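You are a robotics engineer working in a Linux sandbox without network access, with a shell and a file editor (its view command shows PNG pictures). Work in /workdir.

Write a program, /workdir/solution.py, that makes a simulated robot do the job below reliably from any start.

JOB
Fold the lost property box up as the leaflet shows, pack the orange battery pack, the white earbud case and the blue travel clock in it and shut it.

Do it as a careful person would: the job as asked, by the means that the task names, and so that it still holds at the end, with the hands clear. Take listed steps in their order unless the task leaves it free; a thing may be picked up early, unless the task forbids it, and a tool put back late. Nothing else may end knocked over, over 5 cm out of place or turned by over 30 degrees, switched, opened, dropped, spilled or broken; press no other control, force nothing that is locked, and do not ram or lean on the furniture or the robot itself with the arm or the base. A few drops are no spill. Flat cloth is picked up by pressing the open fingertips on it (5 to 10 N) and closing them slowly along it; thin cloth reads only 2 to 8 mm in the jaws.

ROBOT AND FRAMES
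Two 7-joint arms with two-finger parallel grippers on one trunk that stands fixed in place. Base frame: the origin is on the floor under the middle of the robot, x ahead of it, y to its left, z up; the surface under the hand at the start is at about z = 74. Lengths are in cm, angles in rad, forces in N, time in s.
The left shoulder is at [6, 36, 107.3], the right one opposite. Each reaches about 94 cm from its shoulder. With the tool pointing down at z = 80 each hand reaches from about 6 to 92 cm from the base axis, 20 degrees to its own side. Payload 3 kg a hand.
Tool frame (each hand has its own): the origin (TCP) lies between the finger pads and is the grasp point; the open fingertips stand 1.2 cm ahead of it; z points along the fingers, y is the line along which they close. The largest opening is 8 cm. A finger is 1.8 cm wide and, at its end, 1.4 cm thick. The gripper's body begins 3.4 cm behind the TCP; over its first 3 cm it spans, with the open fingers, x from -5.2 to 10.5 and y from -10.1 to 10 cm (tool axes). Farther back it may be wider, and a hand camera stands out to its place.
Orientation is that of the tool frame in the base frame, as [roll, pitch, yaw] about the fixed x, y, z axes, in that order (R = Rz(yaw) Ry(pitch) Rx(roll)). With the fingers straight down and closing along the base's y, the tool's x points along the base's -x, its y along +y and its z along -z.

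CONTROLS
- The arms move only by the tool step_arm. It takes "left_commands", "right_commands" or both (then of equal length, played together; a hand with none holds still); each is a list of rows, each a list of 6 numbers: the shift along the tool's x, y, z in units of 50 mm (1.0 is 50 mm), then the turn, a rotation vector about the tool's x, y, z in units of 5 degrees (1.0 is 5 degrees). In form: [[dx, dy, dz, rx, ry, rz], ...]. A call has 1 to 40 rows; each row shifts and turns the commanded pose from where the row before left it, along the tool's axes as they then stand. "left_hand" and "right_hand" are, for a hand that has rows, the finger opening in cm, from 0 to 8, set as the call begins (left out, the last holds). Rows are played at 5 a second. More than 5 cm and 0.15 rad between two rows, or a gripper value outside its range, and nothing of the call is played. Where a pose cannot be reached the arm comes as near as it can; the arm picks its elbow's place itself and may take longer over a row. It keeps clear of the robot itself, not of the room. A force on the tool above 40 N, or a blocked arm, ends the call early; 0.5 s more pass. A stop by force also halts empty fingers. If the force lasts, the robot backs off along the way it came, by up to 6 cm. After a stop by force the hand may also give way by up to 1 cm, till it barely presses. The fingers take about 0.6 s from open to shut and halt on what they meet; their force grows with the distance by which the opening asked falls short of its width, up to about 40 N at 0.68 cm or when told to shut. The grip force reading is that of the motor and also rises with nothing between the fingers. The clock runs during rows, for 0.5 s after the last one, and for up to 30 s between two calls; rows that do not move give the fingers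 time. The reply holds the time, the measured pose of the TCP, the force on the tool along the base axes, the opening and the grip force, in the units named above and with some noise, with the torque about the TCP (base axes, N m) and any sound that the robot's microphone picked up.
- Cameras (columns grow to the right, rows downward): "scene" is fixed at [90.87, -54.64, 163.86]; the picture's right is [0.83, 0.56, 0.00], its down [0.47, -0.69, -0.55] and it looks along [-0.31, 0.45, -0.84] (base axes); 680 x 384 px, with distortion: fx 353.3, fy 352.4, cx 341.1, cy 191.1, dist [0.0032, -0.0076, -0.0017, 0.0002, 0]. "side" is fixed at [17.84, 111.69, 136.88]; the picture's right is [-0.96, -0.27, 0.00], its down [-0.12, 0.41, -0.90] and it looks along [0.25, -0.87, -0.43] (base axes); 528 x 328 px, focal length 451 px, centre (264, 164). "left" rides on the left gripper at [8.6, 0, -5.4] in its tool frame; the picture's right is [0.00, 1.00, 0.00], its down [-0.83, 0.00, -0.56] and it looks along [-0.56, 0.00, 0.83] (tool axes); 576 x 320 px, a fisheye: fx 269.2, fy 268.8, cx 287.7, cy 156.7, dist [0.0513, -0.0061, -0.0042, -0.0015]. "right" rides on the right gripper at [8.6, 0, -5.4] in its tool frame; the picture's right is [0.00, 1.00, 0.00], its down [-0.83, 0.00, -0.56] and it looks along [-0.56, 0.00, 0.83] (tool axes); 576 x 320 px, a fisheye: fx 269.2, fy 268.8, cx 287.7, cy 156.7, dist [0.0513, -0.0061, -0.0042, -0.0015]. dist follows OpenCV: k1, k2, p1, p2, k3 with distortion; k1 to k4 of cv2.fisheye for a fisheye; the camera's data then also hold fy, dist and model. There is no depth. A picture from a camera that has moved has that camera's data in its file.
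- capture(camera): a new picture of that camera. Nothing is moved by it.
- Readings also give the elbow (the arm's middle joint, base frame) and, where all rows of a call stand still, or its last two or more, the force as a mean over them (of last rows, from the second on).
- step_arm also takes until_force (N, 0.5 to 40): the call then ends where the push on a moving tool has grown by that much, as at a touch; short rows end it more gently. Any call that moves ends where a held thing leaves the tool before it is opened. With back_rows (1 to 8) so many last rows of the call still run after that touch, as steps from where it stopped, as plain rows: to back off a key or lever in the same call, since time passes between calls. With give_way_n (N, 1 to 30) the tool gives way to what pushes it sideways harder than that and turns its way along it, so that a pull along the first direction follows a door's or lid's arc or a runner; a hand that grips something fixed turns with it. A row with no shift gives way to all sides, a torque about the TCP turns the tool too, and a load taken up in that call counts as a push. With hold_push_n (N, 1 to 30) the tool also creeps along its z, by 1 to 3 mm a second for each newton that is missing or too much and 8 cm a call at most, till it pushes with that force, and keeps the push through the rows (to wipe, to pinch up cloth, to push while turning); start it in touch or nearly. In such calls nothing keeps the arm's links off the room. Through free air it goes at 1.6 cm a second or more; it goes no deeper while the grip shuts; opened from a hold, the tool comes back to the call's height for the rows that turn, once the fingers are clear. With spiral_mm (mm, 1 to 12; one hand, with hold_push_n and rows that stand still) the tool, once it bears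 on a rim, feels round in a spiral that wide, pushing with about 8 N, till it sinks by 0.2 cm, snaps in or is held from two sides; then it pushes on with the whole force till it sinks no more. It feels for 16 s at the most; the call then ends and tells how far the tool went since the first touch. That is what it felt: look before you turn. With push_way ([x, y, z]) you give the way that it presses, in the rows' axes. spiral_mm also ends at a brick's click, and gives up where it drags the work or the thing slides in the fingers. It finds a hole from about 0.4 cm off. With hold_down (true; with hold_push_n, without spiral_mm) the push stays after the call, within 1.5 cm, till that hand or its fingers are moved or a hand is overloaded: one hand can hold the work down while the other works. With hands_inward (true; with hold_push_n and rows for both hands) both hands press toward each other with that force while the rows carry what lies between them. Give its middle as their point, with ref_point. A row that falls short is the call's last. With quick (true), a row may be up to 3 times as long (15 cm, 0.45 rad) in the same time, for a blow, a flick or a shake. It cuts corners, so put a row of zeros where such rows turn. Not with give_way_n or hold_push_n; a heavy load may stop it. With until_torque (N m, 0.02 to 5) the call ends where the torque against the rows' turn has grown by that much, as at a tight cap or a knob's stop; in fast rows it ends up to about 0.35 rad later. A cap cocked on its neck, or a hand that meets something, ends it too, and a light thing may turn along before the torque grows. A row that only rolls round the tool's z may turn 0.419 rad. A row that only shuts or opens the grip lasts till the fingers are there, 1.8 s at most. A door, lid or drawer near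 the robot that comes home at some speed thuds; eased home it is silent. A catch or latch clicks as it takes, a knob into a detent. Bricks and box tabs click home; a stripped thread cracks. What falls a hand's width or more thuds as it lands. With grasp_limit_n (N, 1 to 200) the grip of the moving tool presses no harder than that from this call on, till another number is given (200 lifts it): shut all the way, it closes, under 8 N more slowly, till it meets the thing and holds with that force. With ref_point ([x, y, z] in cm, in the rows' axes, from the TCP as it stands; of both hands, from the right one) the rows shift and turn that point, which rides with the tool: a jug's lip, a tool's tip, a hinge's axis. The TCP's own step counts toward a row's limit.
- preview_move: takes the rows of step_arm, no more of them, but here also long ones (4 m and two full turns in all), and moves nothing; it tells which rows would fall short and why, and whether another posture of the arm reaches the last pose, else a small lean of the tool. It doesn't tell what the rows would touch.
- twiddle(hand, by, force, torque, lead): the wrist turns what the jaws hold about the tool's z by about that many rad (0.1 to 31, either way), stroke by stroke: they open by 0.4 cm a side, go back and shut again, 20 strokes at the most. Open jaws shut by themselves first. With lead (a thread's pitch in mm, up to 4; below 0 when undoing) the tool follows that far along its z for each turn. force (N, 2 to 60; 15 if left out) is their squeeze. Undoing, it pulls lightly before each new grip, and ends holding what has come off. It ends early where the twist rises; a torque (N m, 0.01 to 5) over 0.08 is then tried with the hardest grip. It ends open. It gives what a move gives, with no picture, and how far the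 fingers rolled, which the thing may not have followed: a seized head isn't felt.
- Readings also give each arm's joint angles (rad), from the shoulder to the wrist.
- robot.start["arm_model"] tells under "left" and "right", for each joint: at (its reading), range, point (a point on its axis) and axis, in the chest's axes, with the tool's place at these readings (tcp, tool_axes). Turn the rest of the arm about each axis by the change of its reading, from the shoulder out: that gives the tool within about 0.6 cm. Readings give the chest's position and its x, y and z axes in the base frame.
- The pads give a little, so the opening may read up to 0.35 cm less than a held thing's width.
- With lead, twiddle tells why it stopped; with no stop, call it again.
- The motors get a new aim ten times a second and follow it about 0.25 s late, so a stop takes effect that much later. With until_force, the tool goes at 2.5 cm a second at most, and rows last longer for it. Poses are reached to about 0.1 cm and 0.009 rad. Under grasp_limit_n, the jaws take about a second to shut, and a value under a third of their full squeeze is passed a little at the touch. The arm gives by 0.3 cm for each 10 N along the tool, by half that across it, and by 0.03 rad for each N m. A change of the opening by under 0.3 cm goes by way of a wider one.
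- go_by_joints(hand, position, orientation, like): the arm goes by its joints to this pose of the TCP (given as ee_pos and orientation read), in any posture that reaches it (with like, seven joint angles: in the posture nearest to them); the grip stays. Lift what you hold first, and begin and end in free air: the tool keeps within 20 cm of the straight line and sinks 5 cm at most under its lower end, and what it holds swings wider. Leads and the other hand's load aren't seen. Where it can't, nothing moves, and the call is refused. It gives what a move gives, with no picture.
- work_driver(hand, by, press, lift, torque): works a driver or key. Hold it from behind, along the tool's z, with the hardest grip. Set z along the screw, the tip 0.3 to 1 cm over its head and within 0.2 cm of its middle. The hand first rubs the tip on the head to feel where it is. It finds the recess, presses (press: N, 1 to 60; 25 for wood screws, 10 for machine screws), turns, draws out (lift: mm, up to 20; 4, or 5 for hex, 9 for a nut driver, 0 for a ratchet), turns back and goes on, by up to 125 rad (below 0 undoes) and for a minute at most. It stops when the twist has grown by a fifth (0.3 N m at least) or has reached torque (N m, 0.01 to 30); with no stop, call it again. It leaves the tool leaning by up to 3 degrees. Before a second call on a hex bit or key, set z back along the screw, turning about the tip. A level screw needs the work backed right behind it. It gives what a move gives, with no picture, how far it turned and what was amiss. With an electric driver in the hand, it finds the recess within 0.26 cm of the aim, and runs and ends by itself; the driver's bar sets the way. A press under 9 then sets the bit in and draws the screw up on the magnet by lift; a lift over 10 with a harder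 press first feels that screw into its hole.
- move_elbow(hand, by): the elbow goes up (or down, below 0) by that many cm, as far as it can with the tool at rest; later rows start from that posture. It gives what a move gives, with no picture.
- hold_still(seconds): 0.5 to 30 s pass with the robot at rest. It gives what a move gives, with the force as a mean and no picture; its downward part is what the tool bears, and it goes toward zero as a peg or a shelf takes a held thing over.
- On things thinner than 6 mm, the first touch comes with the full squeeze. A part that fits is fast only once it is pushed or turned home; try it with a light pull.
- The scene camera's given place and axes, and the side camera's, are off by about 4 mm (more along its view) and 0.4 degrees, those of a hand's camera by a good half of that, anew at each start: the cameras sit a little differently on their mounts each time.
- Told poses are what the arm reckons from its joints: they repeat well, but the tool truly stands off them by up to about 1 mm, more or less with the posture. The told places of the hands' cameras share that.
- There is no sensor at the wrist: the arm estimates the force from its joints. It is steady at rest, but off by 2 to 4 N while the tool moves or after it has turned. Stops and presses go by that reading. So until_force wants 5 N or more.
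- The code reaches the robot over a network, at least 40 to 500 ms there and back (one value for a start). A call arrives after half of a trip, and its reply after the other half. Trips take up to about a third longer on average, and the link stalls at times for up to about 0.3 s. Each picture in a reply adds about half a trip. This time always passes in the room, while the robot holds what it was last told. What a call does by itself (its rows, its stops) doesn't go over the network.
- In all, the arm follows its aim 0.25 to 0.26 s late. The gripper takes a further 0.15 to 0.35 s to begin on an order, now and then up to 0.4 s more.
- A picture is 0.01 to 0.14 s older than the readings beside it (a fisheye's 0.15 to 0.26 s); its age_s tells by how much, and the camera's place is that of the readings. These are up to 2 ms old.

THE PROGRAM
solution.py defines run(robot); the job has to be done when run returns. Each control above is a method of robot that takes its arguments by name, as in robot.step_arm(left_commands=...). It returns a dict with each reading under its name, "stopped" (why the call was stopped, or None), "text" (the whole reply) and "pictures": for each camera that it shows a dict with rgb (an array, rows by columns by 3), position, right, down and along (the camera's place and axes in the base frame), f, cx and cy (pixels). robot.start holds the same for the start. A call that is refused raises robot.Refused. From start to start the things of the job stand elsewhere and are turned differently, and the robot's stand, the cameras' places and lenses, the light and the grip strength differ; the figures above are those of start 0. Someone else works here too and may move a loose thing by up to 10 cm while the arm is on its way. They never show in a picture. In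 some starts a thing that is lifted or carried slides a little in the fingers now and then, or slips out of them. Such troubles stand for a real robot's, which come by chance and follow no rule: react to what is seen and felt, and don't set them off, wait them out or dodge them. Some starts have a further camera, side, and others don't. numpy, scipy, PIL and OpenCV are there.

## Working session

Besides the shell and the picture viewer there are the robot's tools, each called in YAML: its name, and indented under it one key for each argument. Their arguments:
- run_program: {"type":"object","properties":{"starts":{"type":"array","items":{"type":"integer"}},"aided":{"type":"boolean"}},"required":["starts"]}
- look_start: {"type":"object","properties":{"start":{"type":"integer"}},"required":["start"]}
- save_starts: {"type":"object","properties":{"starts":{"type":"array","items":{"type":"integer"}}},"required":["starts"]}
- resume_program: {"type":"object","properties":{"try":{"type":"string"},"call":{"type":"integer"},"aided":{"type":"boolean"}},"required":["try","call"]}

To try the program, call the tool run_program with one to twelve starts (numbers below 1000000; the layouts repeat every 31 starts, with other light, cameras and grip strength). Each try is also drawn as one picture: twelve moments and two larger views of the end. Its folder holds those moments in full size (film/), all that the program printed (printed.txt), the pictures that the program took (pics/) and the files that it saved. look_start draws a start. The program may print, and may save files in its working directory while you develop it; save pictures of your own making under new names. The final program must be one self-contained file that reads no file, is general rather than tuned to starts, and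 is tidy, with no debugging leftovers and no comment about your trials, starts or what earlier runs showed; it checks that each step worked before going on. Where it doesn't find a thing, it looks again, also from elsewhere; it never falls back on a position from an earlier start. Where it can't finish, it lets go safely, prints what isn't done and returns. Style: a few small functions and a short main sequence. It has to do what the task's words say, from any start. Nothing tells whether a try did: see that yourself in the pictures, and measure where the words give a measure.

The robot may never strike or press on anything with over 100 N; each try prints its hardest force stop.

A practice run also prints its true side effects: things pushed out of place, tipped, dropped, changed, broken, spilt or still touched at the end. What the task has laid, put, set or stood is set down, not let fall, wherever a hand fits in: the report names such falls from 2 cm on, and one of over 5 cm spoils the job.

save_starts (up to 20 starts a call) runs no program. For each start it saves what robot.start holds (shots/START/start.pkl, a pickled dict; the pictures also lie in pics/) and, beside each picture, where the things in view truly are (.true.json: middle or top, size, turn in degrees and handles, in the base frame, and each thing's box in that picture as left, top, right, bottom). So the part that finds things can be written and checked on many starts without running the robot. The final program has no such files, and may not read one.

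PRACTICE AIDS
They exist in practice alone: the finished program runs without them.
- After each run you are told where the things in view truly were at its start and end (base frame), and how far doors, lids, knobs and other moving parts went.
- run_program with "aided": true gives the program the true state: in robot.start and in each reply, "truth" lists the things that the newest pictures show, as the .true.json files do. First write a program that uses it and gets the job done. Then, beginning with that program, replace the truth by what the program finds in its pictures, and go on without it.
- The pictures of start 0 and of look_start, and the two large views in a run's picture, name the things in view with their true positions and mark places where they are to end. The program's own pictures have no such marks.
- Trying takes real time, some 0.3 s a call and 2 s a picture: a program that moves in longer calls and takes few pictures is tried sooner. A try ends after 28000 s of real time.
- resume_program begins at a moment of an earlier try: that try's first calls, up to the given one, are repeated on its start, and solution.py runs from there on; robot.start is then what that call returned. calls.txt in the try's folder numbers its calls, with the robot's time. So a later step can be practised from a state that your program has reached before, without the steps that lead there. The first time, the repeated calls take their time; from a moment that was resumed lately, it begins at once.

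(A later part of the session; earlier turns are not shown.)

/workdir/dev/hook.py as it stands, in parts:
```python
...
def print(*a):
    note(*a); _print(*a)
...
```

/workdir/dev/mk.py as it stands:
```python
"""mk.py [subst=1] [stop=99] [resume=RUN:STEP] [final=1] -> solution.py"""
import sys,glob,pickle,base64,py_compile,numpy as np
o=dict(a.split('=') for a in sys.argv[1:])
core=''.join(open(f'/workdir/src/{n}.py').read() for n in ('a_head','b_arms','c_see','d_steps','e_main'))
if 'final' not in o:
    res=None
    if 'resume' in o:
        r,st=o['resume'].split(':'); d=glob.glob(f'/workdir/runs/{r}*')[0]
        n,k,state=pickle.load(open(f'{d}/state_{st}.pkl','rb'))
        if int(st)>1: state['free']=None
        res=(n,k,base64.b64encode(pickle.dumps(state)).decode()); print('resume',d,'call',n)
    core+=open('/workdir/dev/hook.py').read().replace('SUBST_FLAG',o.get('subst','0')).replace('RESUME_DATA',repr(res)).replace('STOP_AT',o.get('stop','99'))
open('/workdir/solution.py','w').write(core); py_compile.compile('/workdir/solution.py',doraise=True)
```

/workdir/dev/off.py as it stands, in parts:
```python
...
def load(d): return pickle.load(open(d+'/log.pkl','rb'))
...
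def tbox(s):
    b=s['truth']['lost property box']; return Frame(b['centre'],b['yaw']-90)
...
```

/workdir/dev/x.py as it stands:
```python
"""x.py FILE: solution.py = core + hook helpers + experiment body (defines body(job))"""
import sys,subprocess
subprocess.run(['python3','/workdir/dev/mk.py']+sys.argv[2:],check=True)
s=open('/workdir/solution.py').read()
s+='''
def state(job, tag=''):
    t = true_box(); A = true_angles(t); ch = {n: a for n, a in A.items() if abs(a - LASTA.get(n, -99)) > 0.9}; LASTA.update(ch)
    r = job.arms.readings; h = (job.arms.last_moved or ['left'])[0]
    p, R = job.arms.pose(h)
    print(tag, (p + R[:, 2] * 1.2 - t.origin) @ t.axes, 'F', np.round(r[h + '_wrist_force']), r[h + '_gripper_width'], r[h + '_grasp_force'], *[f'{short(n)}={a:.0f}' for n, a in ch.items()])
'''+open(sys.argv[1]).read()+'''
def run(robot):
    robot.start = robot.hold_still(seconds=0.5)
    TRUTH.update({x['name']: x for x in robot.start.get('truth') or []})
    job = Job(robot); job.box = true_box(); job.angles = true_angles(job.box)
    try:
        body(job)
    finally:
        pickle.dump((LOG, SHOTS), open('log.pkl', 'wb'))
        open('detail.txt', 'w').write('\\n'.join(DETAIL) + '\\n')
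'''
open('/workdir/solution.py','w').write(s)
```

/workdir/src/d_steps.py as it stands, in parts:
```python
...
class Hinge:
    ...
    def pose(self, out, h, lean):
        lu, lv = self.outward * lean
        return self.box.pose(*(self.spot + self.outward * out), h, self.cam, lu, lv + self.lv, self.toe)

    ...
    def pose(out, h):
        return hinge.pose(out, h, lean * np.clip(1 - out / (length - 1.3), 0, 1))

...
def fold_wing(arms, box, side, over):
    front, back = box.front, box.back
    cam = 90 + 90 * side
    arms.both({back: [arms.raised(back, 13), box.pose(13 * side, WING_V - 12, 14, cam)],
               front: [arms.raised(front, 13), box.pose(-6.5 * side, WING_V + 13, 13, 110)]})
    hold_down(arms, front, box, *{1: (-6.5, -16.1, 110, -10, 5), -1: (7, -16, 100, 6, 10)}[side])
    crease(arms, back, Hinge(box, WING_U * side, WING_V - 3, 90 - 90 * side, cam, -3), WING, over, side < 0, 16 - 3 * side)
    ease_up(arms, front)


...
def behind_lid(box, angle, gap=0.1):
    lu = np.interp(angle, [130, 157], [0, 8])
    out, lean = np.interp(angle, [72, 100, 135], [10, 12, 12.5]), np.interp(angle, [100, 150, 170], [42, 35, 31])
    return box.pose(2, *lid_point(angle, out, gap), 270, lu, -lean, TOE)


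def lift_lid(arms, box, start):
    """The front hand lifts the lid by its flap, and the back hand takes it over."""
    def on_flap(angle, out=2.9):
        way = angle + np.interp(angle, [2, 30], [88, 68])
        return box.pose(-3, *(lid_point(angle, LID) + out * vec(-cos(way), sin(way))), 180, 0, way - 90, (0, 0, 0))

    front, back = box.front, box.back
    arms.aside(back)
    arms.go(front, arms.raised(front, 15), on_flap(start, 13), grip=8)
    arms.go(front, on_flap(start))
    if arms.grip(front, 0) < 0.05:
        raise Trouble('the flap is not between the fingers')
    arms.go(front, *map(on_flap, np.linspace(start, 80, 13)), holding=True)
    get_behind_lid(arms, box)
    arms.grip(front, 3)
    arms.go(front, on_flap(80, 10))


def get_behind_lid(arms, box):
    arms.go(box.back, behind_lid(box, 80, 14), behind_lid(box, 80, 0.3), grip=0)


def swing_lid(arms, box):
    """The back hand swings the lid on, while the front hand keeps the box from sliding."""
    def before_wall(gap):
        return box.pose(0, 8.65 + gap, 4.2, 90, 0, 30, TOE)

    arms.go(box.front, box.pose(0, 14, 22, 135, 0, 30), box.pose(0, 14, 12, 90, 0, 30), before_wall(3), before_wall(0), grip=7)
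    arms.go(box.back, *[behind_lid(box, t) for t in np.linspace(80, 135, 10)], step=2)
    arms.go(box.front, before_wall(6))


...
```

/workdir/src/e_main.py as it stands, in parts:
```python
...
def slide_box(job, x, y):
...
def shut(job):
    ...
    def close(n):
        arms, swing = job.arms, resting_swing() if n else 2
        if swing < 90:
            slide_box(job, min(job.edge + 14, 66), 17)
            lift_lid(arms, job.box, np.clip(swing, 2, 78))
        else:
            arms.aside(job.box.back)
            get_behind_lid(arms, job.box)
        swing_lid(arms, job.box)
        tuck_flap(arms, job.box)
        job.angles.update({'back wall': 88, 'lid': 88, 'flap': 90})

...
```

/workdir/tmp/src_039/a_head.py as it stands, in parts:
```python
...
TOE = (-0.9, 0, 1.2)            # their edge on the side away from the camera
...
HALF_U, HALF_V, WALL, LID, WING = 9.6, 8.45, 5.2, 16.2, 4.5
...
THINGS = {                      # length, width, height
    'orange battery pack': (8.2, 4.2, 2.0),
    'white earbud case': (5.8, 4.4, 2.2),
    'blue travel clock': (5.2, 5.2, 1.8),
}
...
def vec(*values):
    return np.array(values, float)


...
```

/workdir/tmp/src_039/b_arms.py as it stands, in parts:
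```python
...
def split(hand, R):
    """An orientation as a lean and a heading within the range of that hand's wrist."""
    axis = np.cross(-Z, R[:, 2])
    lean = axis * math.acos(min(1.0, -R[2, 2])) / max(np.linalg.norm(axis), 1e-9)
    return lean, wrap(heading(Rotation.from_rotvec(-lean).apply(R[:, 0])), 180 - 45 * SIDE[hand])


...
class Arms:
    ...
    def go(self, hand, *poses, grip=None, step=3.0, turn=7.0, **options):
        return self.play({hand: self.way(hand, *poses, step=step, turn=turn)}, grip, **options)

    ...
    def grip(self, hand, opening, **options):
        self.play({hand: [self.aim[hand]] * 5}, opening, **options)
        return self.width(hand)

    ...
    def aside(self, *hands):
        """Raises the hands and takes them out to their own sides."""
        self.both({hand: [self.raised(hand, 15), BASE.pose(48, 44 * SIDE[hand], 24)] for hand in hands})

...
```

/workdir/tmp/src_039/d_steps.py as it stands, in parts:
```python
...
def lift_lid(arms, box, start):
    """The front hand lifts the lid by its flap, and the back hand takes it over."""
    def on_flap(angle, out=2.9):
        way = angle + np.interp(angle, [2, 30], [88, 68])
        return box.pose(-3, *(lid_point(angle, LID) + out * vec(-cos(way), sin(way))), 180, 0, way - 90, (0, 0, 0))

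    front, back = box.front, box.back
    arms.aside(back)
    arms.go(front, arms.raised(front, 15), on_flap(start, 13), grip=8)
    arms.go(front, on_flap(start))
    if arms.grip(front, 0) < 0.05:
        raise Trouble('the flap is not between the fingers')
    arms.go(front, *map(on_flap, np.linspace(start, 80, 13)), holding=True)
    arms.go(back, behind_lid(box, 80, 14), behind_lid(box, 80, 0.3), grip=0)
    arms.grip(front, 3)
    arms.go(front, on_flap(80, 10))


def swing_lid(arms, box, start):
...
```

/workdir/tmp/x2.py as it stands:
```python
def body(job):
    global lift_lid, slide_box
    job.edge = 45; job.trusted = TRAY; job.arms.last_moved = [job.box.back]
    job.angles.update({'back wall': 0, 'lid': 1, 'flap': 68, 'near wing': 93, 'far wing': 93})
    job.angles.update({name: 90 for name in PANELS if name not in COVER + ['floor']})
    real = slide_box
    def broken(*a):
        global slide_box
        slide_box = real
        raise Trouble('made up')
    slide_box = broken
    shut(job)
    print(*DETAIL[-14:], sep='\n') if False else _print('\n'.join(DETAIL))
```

```bash
cd /workdir && python3 - <<'E'
def sub(f,a,b):
    s=open(f).read(); assert s.count(a)==1,(f,a,s.count(a)); open(f,'w').write(s.replace(a,b))
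D,M='src/d_steps.py','src/e_main.py'
sub(D,"{1: (-6.5, -16.1, 110, -10, 5),","{1: (-6, -15.3, 135, -4, 6),")
sub(D,"    get_behind_lid(arms, box)\n    arms.grip(front, 3)\n    arms.go(front, on_flap(80, 10))\n",
"    arms.go(back, behind_lid(box, 80, 14), behind_lid(box, 80, 0.3), grip=0)\n    arms.grip(front, 3)\n    arms.go(front, on_flap(80, 10))\n    swing_lid(arms, box, [behind_lid(box, t) for t in np.linspace(80, 135, 10)])\n")
s=open(D).read(); a=s.index('def get_behind_lid'); b=s.index('def swing_lid')
s=s[:a]+'''def take_up_lid(arms, box):
    """For a lid that has sprung back half way: the back wall has to stand before the wings come down."""
    def behind_wall(gap, h):
        return box.pose(2, -HALF_V - gap, h, 270, 0, -42, TOE)

    arms.aside(box.back)
    arms.go(box.back, behind_wall(16, 14), behind_wall(8, 4.4), grip=0)
    swing_lid(arms, box, [behind_wall(4, 4.4), behind_wall(0.2, 4.4), behind_wall(0.2, 5.6), behind_lid(box, 135)])


'''+s[b:]
open(D,'w').write(s)
sub(D,"def swing_lid(arms, box):","def swing_lid(arms, box, path):")
sub(D,"    arms.go(box.back, *[behind_lid(box, t) for t in np.linspace(80, 135, 10)], step=2)","    arms.go(box.back, *path, step=1.2)")
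sub(M,'''        if swing < 90:
            slide_box(job, min(job.edge + 14, 66), 17)
            lift_lid(arms, job.box, np.clip(swing, 2, 78))
        else:
            arms.aside(job.box.back)
            get_behind_lid(arms, job.box)
        swing_lid(arms, job.box)
''','''        if swing < 75:
            slide_box(job, min(job.edge + 14, 66), 17)
            lift_lid(arms, job.box, max(2, swing))
        else:
            take_up_lid(arms, job.box)
''')
E
python3 dev/x.py tmp/x2.py
```

```text
(no output)
```

resume_program:
  try: "041_start68"
  call: 457
  aided: true

```text
start 68: the program crashed; ended at 1035 s after 1 calls; force stops 0; side effects: parcel lid is still touched; parcel flap is still touched; picture: runs/043_start68/film.png
truly, at the start (base frame, cm): lost property box middle [65.6, -2.9, 74.1], turned 178.0 degrees; orange battery pack middle [66.9, -49.6, 75.0], turned -17.0 degrees; lost property box inside top [65.6, -3.1, 74.2], turned 178.0 degrees; white earbud case middle [71.8, -37.5, 75.3], turned 125.0 degrees; blue travel clock middle [62.4, 25.5, 74.9], turned -118.0 degrees; lost property box right front ear middle [53.9, 8.7, 74.1], turned to -0.0 degrees (shut 90.0, open 0.0); lost property box wall top middle [66.1, 11.0, 74.1], turned to -0.0 degrees (shut 90.0, open 0.0); lost property box front wall middle [66.0, 8.1, 74.1], turned to -0.0 degrees (shut 90.0, open 0.0); lost property box inner wall middle [66.3, 13.8, 74.1], turned to -0.0 degrees (shut 90.0, open 0.0); lost property box right side middle [53.4, -2.4, 74.1], turned to -0.0 degrees (shut 90.0, open 0.0); lost property box lid flap middle [64.3, -35.0, 74.1], turned to -0.0 degrees (shut 90.0, open 0.0); lost property box right lid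 wing middle [53.4, -24.6, 74.1], turned to 0.0 degrees (shut 90.0, open 0.0); lost property box lid middle [64.7, -24.7, 74.1], turned to 0.0 degrees (shut 90.0, open 0.0); lost property box left front ear middle [78.2, 7.7, 74.1], turned to -0.0 degrees (shut 90.0, open 0.0); lost property box right back ear middle [53.0, -13.4, 74.1], turned to 0.0 degrees (shut 90.0, open 0.0); lost property box left side middle [77.8, -3.4, 74.1], turned to 0.0 degrees (shut 90.0, open 0.0)
truly, at the end (base frame, cm): lost property box lid flap middle [59.0, 23.2, 82.7], turned to 116.7 degrees (shut 90.0, open 0.0); lost property box wall top middle [59.0, 25.3, 79.3], turned to 86.8 degrees (shut 90.0, open 0.0); lost property box lid middle [59.1, 15.8, 82.1], turned to 73.6 degrees (shut 90.0, open 0.0); lost property box front wall middle [59.0, 25.5, 76.7], turned to 89.5 degrees (shut 90.0, open 0.0); lost property box left lid wing middle [68.4, 17.0, 80.3], turned to 88.0 degrees (shut 90.0, open 0.0); lost property box left side middle [68.7, 17.2, 76.7], turned to 89.9 degrees (shut 90.0, open 0.0); lost property box right lid wing middle [50.0, 16.8, 80.3], turned to 92.7 degrees (shut 90.0, open 0.0); lost property box right side middle [49.5, 16.9, 76.7], turned to 89.3 degrees (shut 90.0, open 0.0); lost property box back wall middle [59.2, 8.4, 76.7], turned to 86.2 degrees (shut 90.0, open 0.0); lost property box left back ear middle [66.0, 8.9, 76.7], turned to 90.0 degrees (shut 90.0, open 0.0); lost property box right back ear middle [52.4, 8.7, 76.7], turned to 89.7 degrees (shut 90.0, open 0.0); box leaflet middle [94.8, 0.6, 87.3], turned -96.0 degrees
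truly, parts that move: lost property box right front ear turns from 90 (shut) to 0 (open) degrees: -0 at the start, -0 to -0 on the way, -0 at the end; lost property box wall top turns from 90 (shut) to 0 (open) degrees: -0 at the start, -0 to 86.8 on the way, 86.8 at the end; lost property box front wall turns from 90 (shut) to 0 (open) degrees: -0 at the start, -0 to 89.5 on the way, 89.5 at the end; lost property box inner wall turns from 90 (shut) to 0 (open) degrees: -0 at the start, -0 to -0 on the way, -0 at the end; lost property box right side turns from 90 (shut) to 0 (open) degrees: -0 at the start, -0 to 89.3 on the way, 89.3 at the end; lost property box lid flap turns from 90 (shut) to 0 (open) degrees: -0 at the start, -0 to 116.9 on the way, 116.7 at the end; lost property box right lid wing turns from 90 (shut) to 0 (open) degrees: 0 at the start, 0 to 92.7 on the way, 92.7 at the end; lost property box lid turns from 90 (shut) to 0 (open) degrees: 0 at the start, 0 to 73.6 on the way, 73.6 at the end
Traceback (most recent call last):
  File "solution.py", line 1520, in run
    job = Job(robot); job.box = true_box(); job.angles = true_angles(job.box)
                                                         ~~~~~~~~~~~^^^^^^^^^
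  File "solution.py", line 1430, in true_angles
    near, far = ('right', 'left')[::box.mirror]
                                    ^^^^^^^^^^
AttributeError: 'NoneType' object has no attribute 'mirror'
```

```bash
cd /workdir && sed -i 's/job.box = true_box(); job.angles = true_angles(job.box)/job.box = true_box() or Frame((59.1, 17), 91); job.angles = true_angles(job.box)/; s/^    finally:$/    except (Trouble, Unfinished) as e:\n        print("FAILED", e)\n    finally:/' dev/x.py && python3 dev/x.py tmp/x2.py
```

```text
(no output)
```

resume_program:
  try: "041_start68"
  call: 457
  aided: true

```text
start 68: the program ran to its end; ended at 1255 s after 106 calls; force stops 1, the hardest at 44 N; side effects: none; picture: runs/044_start68/film.png
truly, at the start (base frame, cm): lost property box middle [65.6, -2.9, 74.1], turned 178.0 degrees; orange battery pack middle [66.9, -49.6, 75.0], turned -17.0 degrees; lost property box inside top [65.6, -3.1, 74.2], turned 178.0 degrees; white earbud case middle [71.8, -37.5, 75.3], turned 125.0 degrees; blue travel clock middle [62.4, 25.5, 74.9], turned -118.0 degrees; lost property box right front ear middle [53.9, 8.7, 74.1], turned to -0.0 degrees (shut 90.0, open 0.0); lost property box wall top middle [66.1, 11.0, 74.1], turned to -0.0 degrees (shut 90.0, open 0.0); lost property box front wall middle [66.0, 8.1, 74.1], turned to -0.0 degrees (shut 90.0, open 0.0); lost property box inner wall middle [66.3, 13.8, 74.1], turned to -0.0 degrees (shut 90.0, open 0.0); lost property box right side middle [53.4, -2.4, 74.1], turned to -0.0 degrees (shut 90.0, open 0.0); lost property box lid flap middle [64.3, -35.0, 74.1], turned to -0.0 degrees (shut 90.0, open 0.0); lost property box right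 lid wing middle [53.4, -24.6, 74.1], turned to 0.0 degrees (shut 90.0, open 0.0); lost property box lid middle [64.7, -24.7, 74.1], turned to 0.0 degrees (shut 90.0, open 0.0); lost property box left front ear middle [78.2, 7.7, 74.1], turned to -0.0 degrees (shut 90.0, open 0.0); lost property box right back ear middle [53.0, -13.4, 74.1], turned to 0.0 degrees (shut 90.0, open 0.0); lost property box left side middle [77.8, -3.4, 74.1], turned to 0.0 degrees (shut 90.0, open 0.0)
truly, at the end (base frame, cm): lost property box wall top middle [58.9, 24.8, 79.3], turned to 87.6 degrees (shut 90.0, open 0.0); lost property box lid flap middle [59.1, 24.1, 78.7], turned to 91.3 degrees (shut 90.0, open 0.0); lost property box front wall middle [58.9, 25.0, 76.7], turned to 89.5 degrees (shut 90.0, open 0.0); lost property box back wall middle [63.2, 8.5, 76.7], turned to 87.4 degrees (shut 90.0, open 0.0); lost property box lid middle [61.2, 16.2, 80.1], turned to 87.0 degrees (shut 90.0, open 0.0); lost property box left side middle [70.3, 19.2, 76.7], turned to 89.7 degrees (shut 90.0, open 0.0); lost property box right lid wing middle [52.1, 14.4, 78.1], turned to 90.4 degrees (shut 90.0, open 0.0); lost property box right side middle [51.7, 14.4, 76.7], turned to 89.1 degrees (shut 90.0, open 0.0); box leaflet middle [94.8, 0.6, 87.3], turned -96.0 degrees
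truly, parts that move: lost property box right front ear turns from 90 (shut) to 0 (open) degrees: -0 at the start, -0 to 89.6 on the way, 89.6 at the end; lost property box wall top turns from 90 (shut) to 0 (open) degrees: -0 at the start, -0 to 87.6 on the way, 87.6 at the end; lost property box front wall turns from 90 (shut) to 0 (open) degrees: -0 at the start, -0 to 89.5 on the way, 89.5 at the end; lost property box inner wall turns from 90 (shut) to 0 (open) degrees: -0 at the start, -0 to 92.4 on the way, 92.2 at the end; lost property box right side turns from 90 (shut) to 0 (open) degrees: -0 at the start, -0 to 89.3 on the way, 89.1 at the end; lost property box lid flap turns from 90 (shut) to 0 (open) degrees: -0 at the start, -0 to 117.4 on the way, 91.3 at the end; lost property box right lid wing turns from 90 (shut) to 0 (open) degrees: 0 at the start, 0 to 92.7 on the way, 90.4 at the end; lost property box lid turns from 90 (shut) to 0 (open) degrees: 0 at the start, 0 to 87.4 on the way, 87 at the end
close the lid: made up
  !![24] body/shut/close/take_up_lid/swing_lid: stopped in row 20 (left hand): the force on the tool passed its limit at 44 N (the readings are from after the stop); the commanded pose is now the me
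close the lid: stopped in row 20 (left hand): the force on the tool passed its limit at 44 N (the readings are from after the stop); the commanded pose is now the measured one
press the lid shut: the left hand fell short by 1.5 cm
press the lid shut: the left hand fell short by 1.5 cm
press the lid shut: the left hand fell short by 1.5 cm
close the lid: made up
[13] body/shut box=[61.1 15.6],96 err=[ 0.02 -0.11],0.0 FW=90 WT=87 IW=92 BW=49 lid=44 flap=70 NS=89 NW=93 NBE=89 NFE=90 FS=90 FW=88 FBE=89
    back wall: 48 (49) lid: 44 (44)
[20] body/shut/close/resting_swing box=[61.1 15.6],96 err=[ 0.3  -0.01],-0.1
    back wall: 46 (49) lid: 46 (44)
  !![24] body/shut/close/take_up_lid/swing_lid: stopped in row 20 (left hand): the force on the tool passed its limit at 44 N (the readings are from after the stop); the commanded pose is now the me
close the lid: stopped in row 20 (left hand): the force on the tool passed its limit at 44 N (the readings are from after the stop); the commanded pose is now the measured one
[37] body/shut box=[61.6 17.3],100 err=[ 0.27 -0.03],-0.3 NW=90 NBE=92 FBE=93
    back wall: 48 (50) lid: 43 (44)
[44] body/shut/close/resting_swing box=[61.6 17.3],100 err=[0.31 0.01],-0.3
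    back wall: 47 (50) lid: 45 (44)
[63] body/shut box=[61.8 16.9],102 err=[ 0.35 -0.08],0.5 BW=87 lid=86 flap=92 NBE=89 FBE=90
    back wall: 86 (87) lid: 89 (86) [0. 0.]
press the lid shut: the left hand fell short by 1.5 cm
[77] body/shut box=[61.8 16.9],103 err=[ 0.3  -0.05],-0.2
    back wall: 86 (87) lid: 90 (87) [0. 0.]
press the lid shut: the left hand fell short by 1.5 cm
[91] body/shut box=[61.6 16.9],103 err=[ 0.24 -0.07],0.6
    back wall: 86 (87) lid: 90 (87) [0. 0.]
press the lid shut: the left hand fell short by 1.5 cm
[105] body/shut box=[61.6 16.9],103 err=[-0.24 -0.02],1.8
    back wall: 86 (87) lid: 102 (87) [0.03 0.  ]
```

```bash
cd /workdir && python3 dev/lg.py 044_start68 20 70 | grep -v " look" | cut -c1-160; python3 dev/sh.py 044_start68 63 2.2
```

```text
21 aside r[-19.16 -57.95  24.16] F[-2  0 -1] w=8.0 FW=90 WT=87 IW=92 BW=49 lid=44 flap=70 NS=89 NW=93 NBE=89 NFE=90 FS=90 FW=88 FBE=89 B=[61.1 15.6],96 
22 take_up_lid r[  2.44 -17.27   3.67] F[-2  2 -1] w=0.0  
23 swing_lid l[0.33 9.42 3.84] F[ 0 -2  2] w=7.0  
24 swing_lid r[ 2.11 -4.28 14.52] F[-3  0  0] w=0.0 BW=73 lid=51 NW=90 NBE=102 FBE=102 B=[61.8 17.3],101 stopped in row 20 (left hand): the force
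25 back_off r[ 2.47 -4.43 14.53] F[-2  0 -1] w=2.5 NBE=93 FBE=93 B=[61.6 17.3],100 
26 back_off r[ 2.26 -7.4  18.56] F[-3  2 -2] w=2.5 BW=59 lid=49 NBE=92 B=[61.6 17.3],100 
27 back_off r[ 2.25 -7.39 18.54] F[-3  2 -1] w=2.5  
28 back_off l[0.5  9.7  3.27] F[ 0 -3  2] w=7.88  
29 back_off l[ 0.53 12.31  7.48] F[ 0 -2  1] w=7.88  
30 back_off l[ 0.61 12.29 14.02] F[-1 -3  1] w=7.88  
37 untwist l[ 1.32 15.33 22.38] F[1 0 0] w=7.88 r[ -1.02 -18.59  22.47] F[1 1 1] w=8.0  
38 resting_swing l[ 1.32 15.33 22.38] F[2 0 1] w=7.88 r[ -1.02 -18.6   22.45] F[1 1 0] w=8.0  
45 aside r[-23.9  -58.16  24.06] F[-1  0  1] w=8.0  
46 take_up_lid r[  2.33 -17.15   3.9 ] F[-2  1 -1] w=0.0  
47 swing_lid l[0.45 9.47 3.79] F[-1 -3  1] w=7.0  
48 swing_lid r[ 2.31 -0.47 13.75] F[-2  3 -1] w=0.0 BW=82 lid=54 NBE=91 FBE=92 B=[61.6 17.4],100 
49 swing_lid l[ 0.31 15.34  3.78] F[ 0 -3  3] w=7.0  
50 tuck_flap l[-1.05 16.67  9.37] F[ 0 -3  2] w=0.0 NBE=89 FBE=90 B=[61.6 17.4],100 
51 tuck_flap r[2.22 2.13 9.74] F[-2  2 -1] w=0.0 BW=88 lid=72 B=[61.6 17.4],100 
52 tuck_flap l[-1.04  6.94  8.02] F[-1  0  3] w=0.0 BW=86 lid=73 flap=117 B=[61.6 17.4],100 
53 tuck_flap l[-0.87  8.22  6.46] F[0 1 1] w=0.0 r[2.3  3.25 7.98] F[-2  0  3] w=0.0 BW=88 lid=82 flap=94 B=[61.8 16.9],102 
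54 tuck_flap l[-0.38 20.18 12.44] F[-1 -2  3] w=0.0 lid=84 flap=92 B=[61.8 16.9],102 
55 tuck_flap r[2.23 3.53 7.05] F[-4  0  5] w=0.0 lid=86 B=[61.8 16.9],102 
56 ease_up r[2.23 3.48 9.33] F[-1  2 -2] w=0.0  
57 ease_up r[ 2.22  3.5  10.93] F[-1  2 -3] w=0.0  
64 press_lid l[0.23 5.76 8.94] F[-1 -1  3] w=0.0  
65 press_lid l[0.19 5.8  6.8 ] F[-12   4  36] w=0.0 lid=87 flap=91 B=[61.9 16.9],102 
66 back_off l[0.31 5.81 6.91] F[ 0 -1  2] w=2.5  
67 back_off l[ 0.3   5.78 10.29] F[ 0 -2  1] w=2.5  
68 back_off l[ 0.31  5.74 13.81] F[ 0 -3 -1] w=2.5  
69 back_off r[ -0.25 -16.56  22.4 ] F[-2  2  1] w=7.96  
70 back_off r[  1.   -16.68  27.28] F[0 1 1] w=7.96  
```

View /workdir/tmp/a.png

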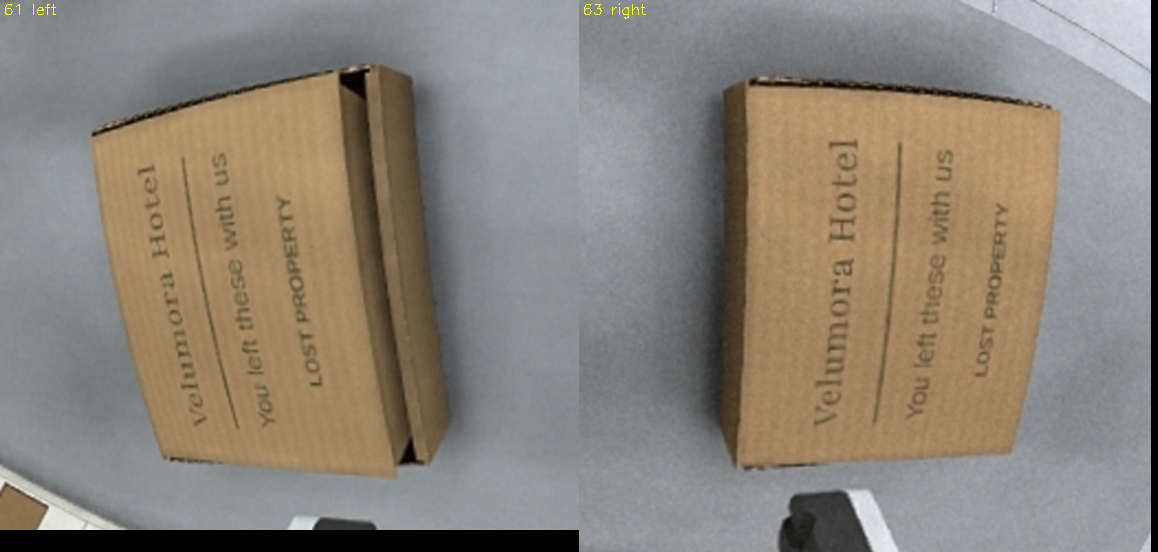

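```bash
cd /workdir && cat > tmp/t11.py <<'E'
exec(open('/workdir/dev/off.py').read())
d=sorted(glob.glob(f'runs/{sys.argv[1]}*'))[0]; L,S=load(d); T={}; last=None
for n,tag,name,args,r in L:
    new={x['name']:x for x in r.get('truth') or []}; T.update(new)
    if 'lost property box' in T and any(k in new for k in THINGS):
        b=tbox({'truth':T}); s=' '.join(f"{k[:5]} {((vec(*T[k]['centre'])-b.origin)@b.axes).round(1)}" for k in THINGS if k in T)
        if s!=last and n>=int(sys.argv[2]): print(n,tag.split('/')[-1],s)
        last=s
E
python3 tmp/t11.py 044_start68 0 | head -20; python3 tmp/t11.py 041_start68 430 | head; python3 tmp/t11.py 041_start67 460 | head;  python3 tmp/t11.py 041_start69 440 | head
```

```text
10 look orang [-0.3 -4.1  1.2] white [4.1 1.5 1.3] blue  [-4.2  1.6  1.1]
24 swing_lid orang [0.  0.7 1.2] white [4.3 5.6 1.3] blue  [-4.2  5.2  1.1]
25 back_off orang [0.  0.7 1.2] white [4.3 5.6 1.3] blue  [-4.1  5.3  1.1]
48 swing_lid orang [0.  0.7 1.2] white [4.2 5.6 1.3] blue  [-4.3  5.2  1.1]
52 tuck_flap orang [0.  0.7 1.2] white [4.1 5.6 1.3] blue  [-4.3  5.1  1.1]
53 tuck_flap orang [0.  0.7 1.2] white [4.2 5.5 1.3] blue  [-4.2  5.2  1.1]
434 pinch orang [-0.  -4.2  1.2] white [4.1 1.4 1.3] blue  [-4.   1.4  1.1]
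435 carry_box orang [ 0.1 -4.2  1.2] white [4.2 1.4 1.3] blue  [-3.9  1.4  1.1]
436 let_go orang [ 0.1 -4.2  1.2] white [4.2 1.5 1.3] blue  [-3.9  1.5  1.1]
447 lift_lid orang [ 0.1 -4.2  1.2] white [4.2 1.4 1.3] blue  [-3.9  1.4  1.1]
448 lift_lid orang [ 0.1 -4.3  1.2] white [4.2 1.4 1.3] blue  [-3.9  1.4  1.1]
449 lift_lid orang [ 0.  -4.2  1.2] white [4.2 1.4 1.3] blue  [-4.   1.4  1.1]
452 swing_lid orang [ 0.1 -4.2  1.2] white [4.2 1.5 1.3] blue  [-4.   1.5  1.1]
453 swing_lid orang [ 0.1 -4.2  1.2] white [4.2 1.5 1.3] blue  [-4.   1.4  1.1]
454 swing_lid orang [ 0.  -4.2  1.2] white [4.2 1.4 1.3] blue  [-4.   1.5  1.1]
457 tuck_flap orang [ 0.  -4.1  1.2] white [4.2 1.4 1.3] blue  [-4.   1.6  1.1]
460 move_thing orang [ 0.2 -4.2  1.2] white [4.3 1.6 1.3] blue  [-3.7  1.6  1.1]
471 pinch orang [ 0.2 -4.3  1.2] white [4.3 1.6 1.3] blue  [-3.7  1.6  1.1]
484 lift_lid orang [ 0.2 -4.   1.2] white [4.3 1.9 1.3] blue  [-3.7  1.9  1.1]
485 lift_lid orang [ 0.2 -4.   1.2] white [4.3 1.8 1.3] blue  [-3.7  1.9  1.1]
486 lift_lid orang [ 0.1 -4.   1.2] white [4.3 1.8 1.3] blue  [-3.7  1.9  1.1]
489 swing_lid orang [ 0.2 -4.   1.2] white [4.2 1.8 1.3] blue  [-3.8  1.8  1.1]
490 swing_lid orang [ 0.2 -4.   1.2] white [4.3 1.8 1.3] blue  [-3.7  1.8  1.1]
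494 tuck_flap orang [ 0.2 -4.   1.2] white [4.3 1.9 1.3] blue  [-3.7  1.9  1.1]
495 tuck_flap orang [ 0.2 -4.   1.2] white [4.2 1.8 1.3] blue  [-3.8  1.9  1.1]
449 pinch orang [-0.  -4.3  1.2] white [4.1 1.4 1.3] blue  [-4.   1.4  1.1]
450 carry_box orang [ 0.  -4.3  1.2] white [4.1 1.5 1.3] blue  [-4.   1.5  1.1]
462 lift_lid orang [-0.  -3.9  1.2] white [4.1 1.8 1.3] blue  [-4.   1.9  1.1]
463 lift_lid orang [ 0.1 -3.9  1.2] white [4.2 1.8 1.3] blue  [-3.9  1.8  1.1]
468 swing_lid orang [ 0.1 -3.9  1.2] white [4.2 1.9 1.3] blue  [-4.   1.8  1.1]
472 tuck_flap orang [ 0.  -3.9  1.2] white [4.2 1.7 1.3] blue  [-4.   1.9  1.1]
473 tuck_flap orang [ 0.1 -3.9  1.2] white [4.2 1.8 1.3] blue  [-3.9  1.8  1.1]
474 tuck_flap orang [ 0.  -3.9  1.2] white [4.1 1.8 1.3] blue  [-4.   1.8  1.1]
```

```bash
cd /workdir && wc -l src/*.py && ls
```

```text
  119 src/a_head.py
  148 src/b_arms.py
  345 src/c_see.py
  358 src/d_steps.py
  421 src/e_main.py
 1391 total
__pycache__
dev
pics
runs
shots
solution.py
src
start0
tmp
```

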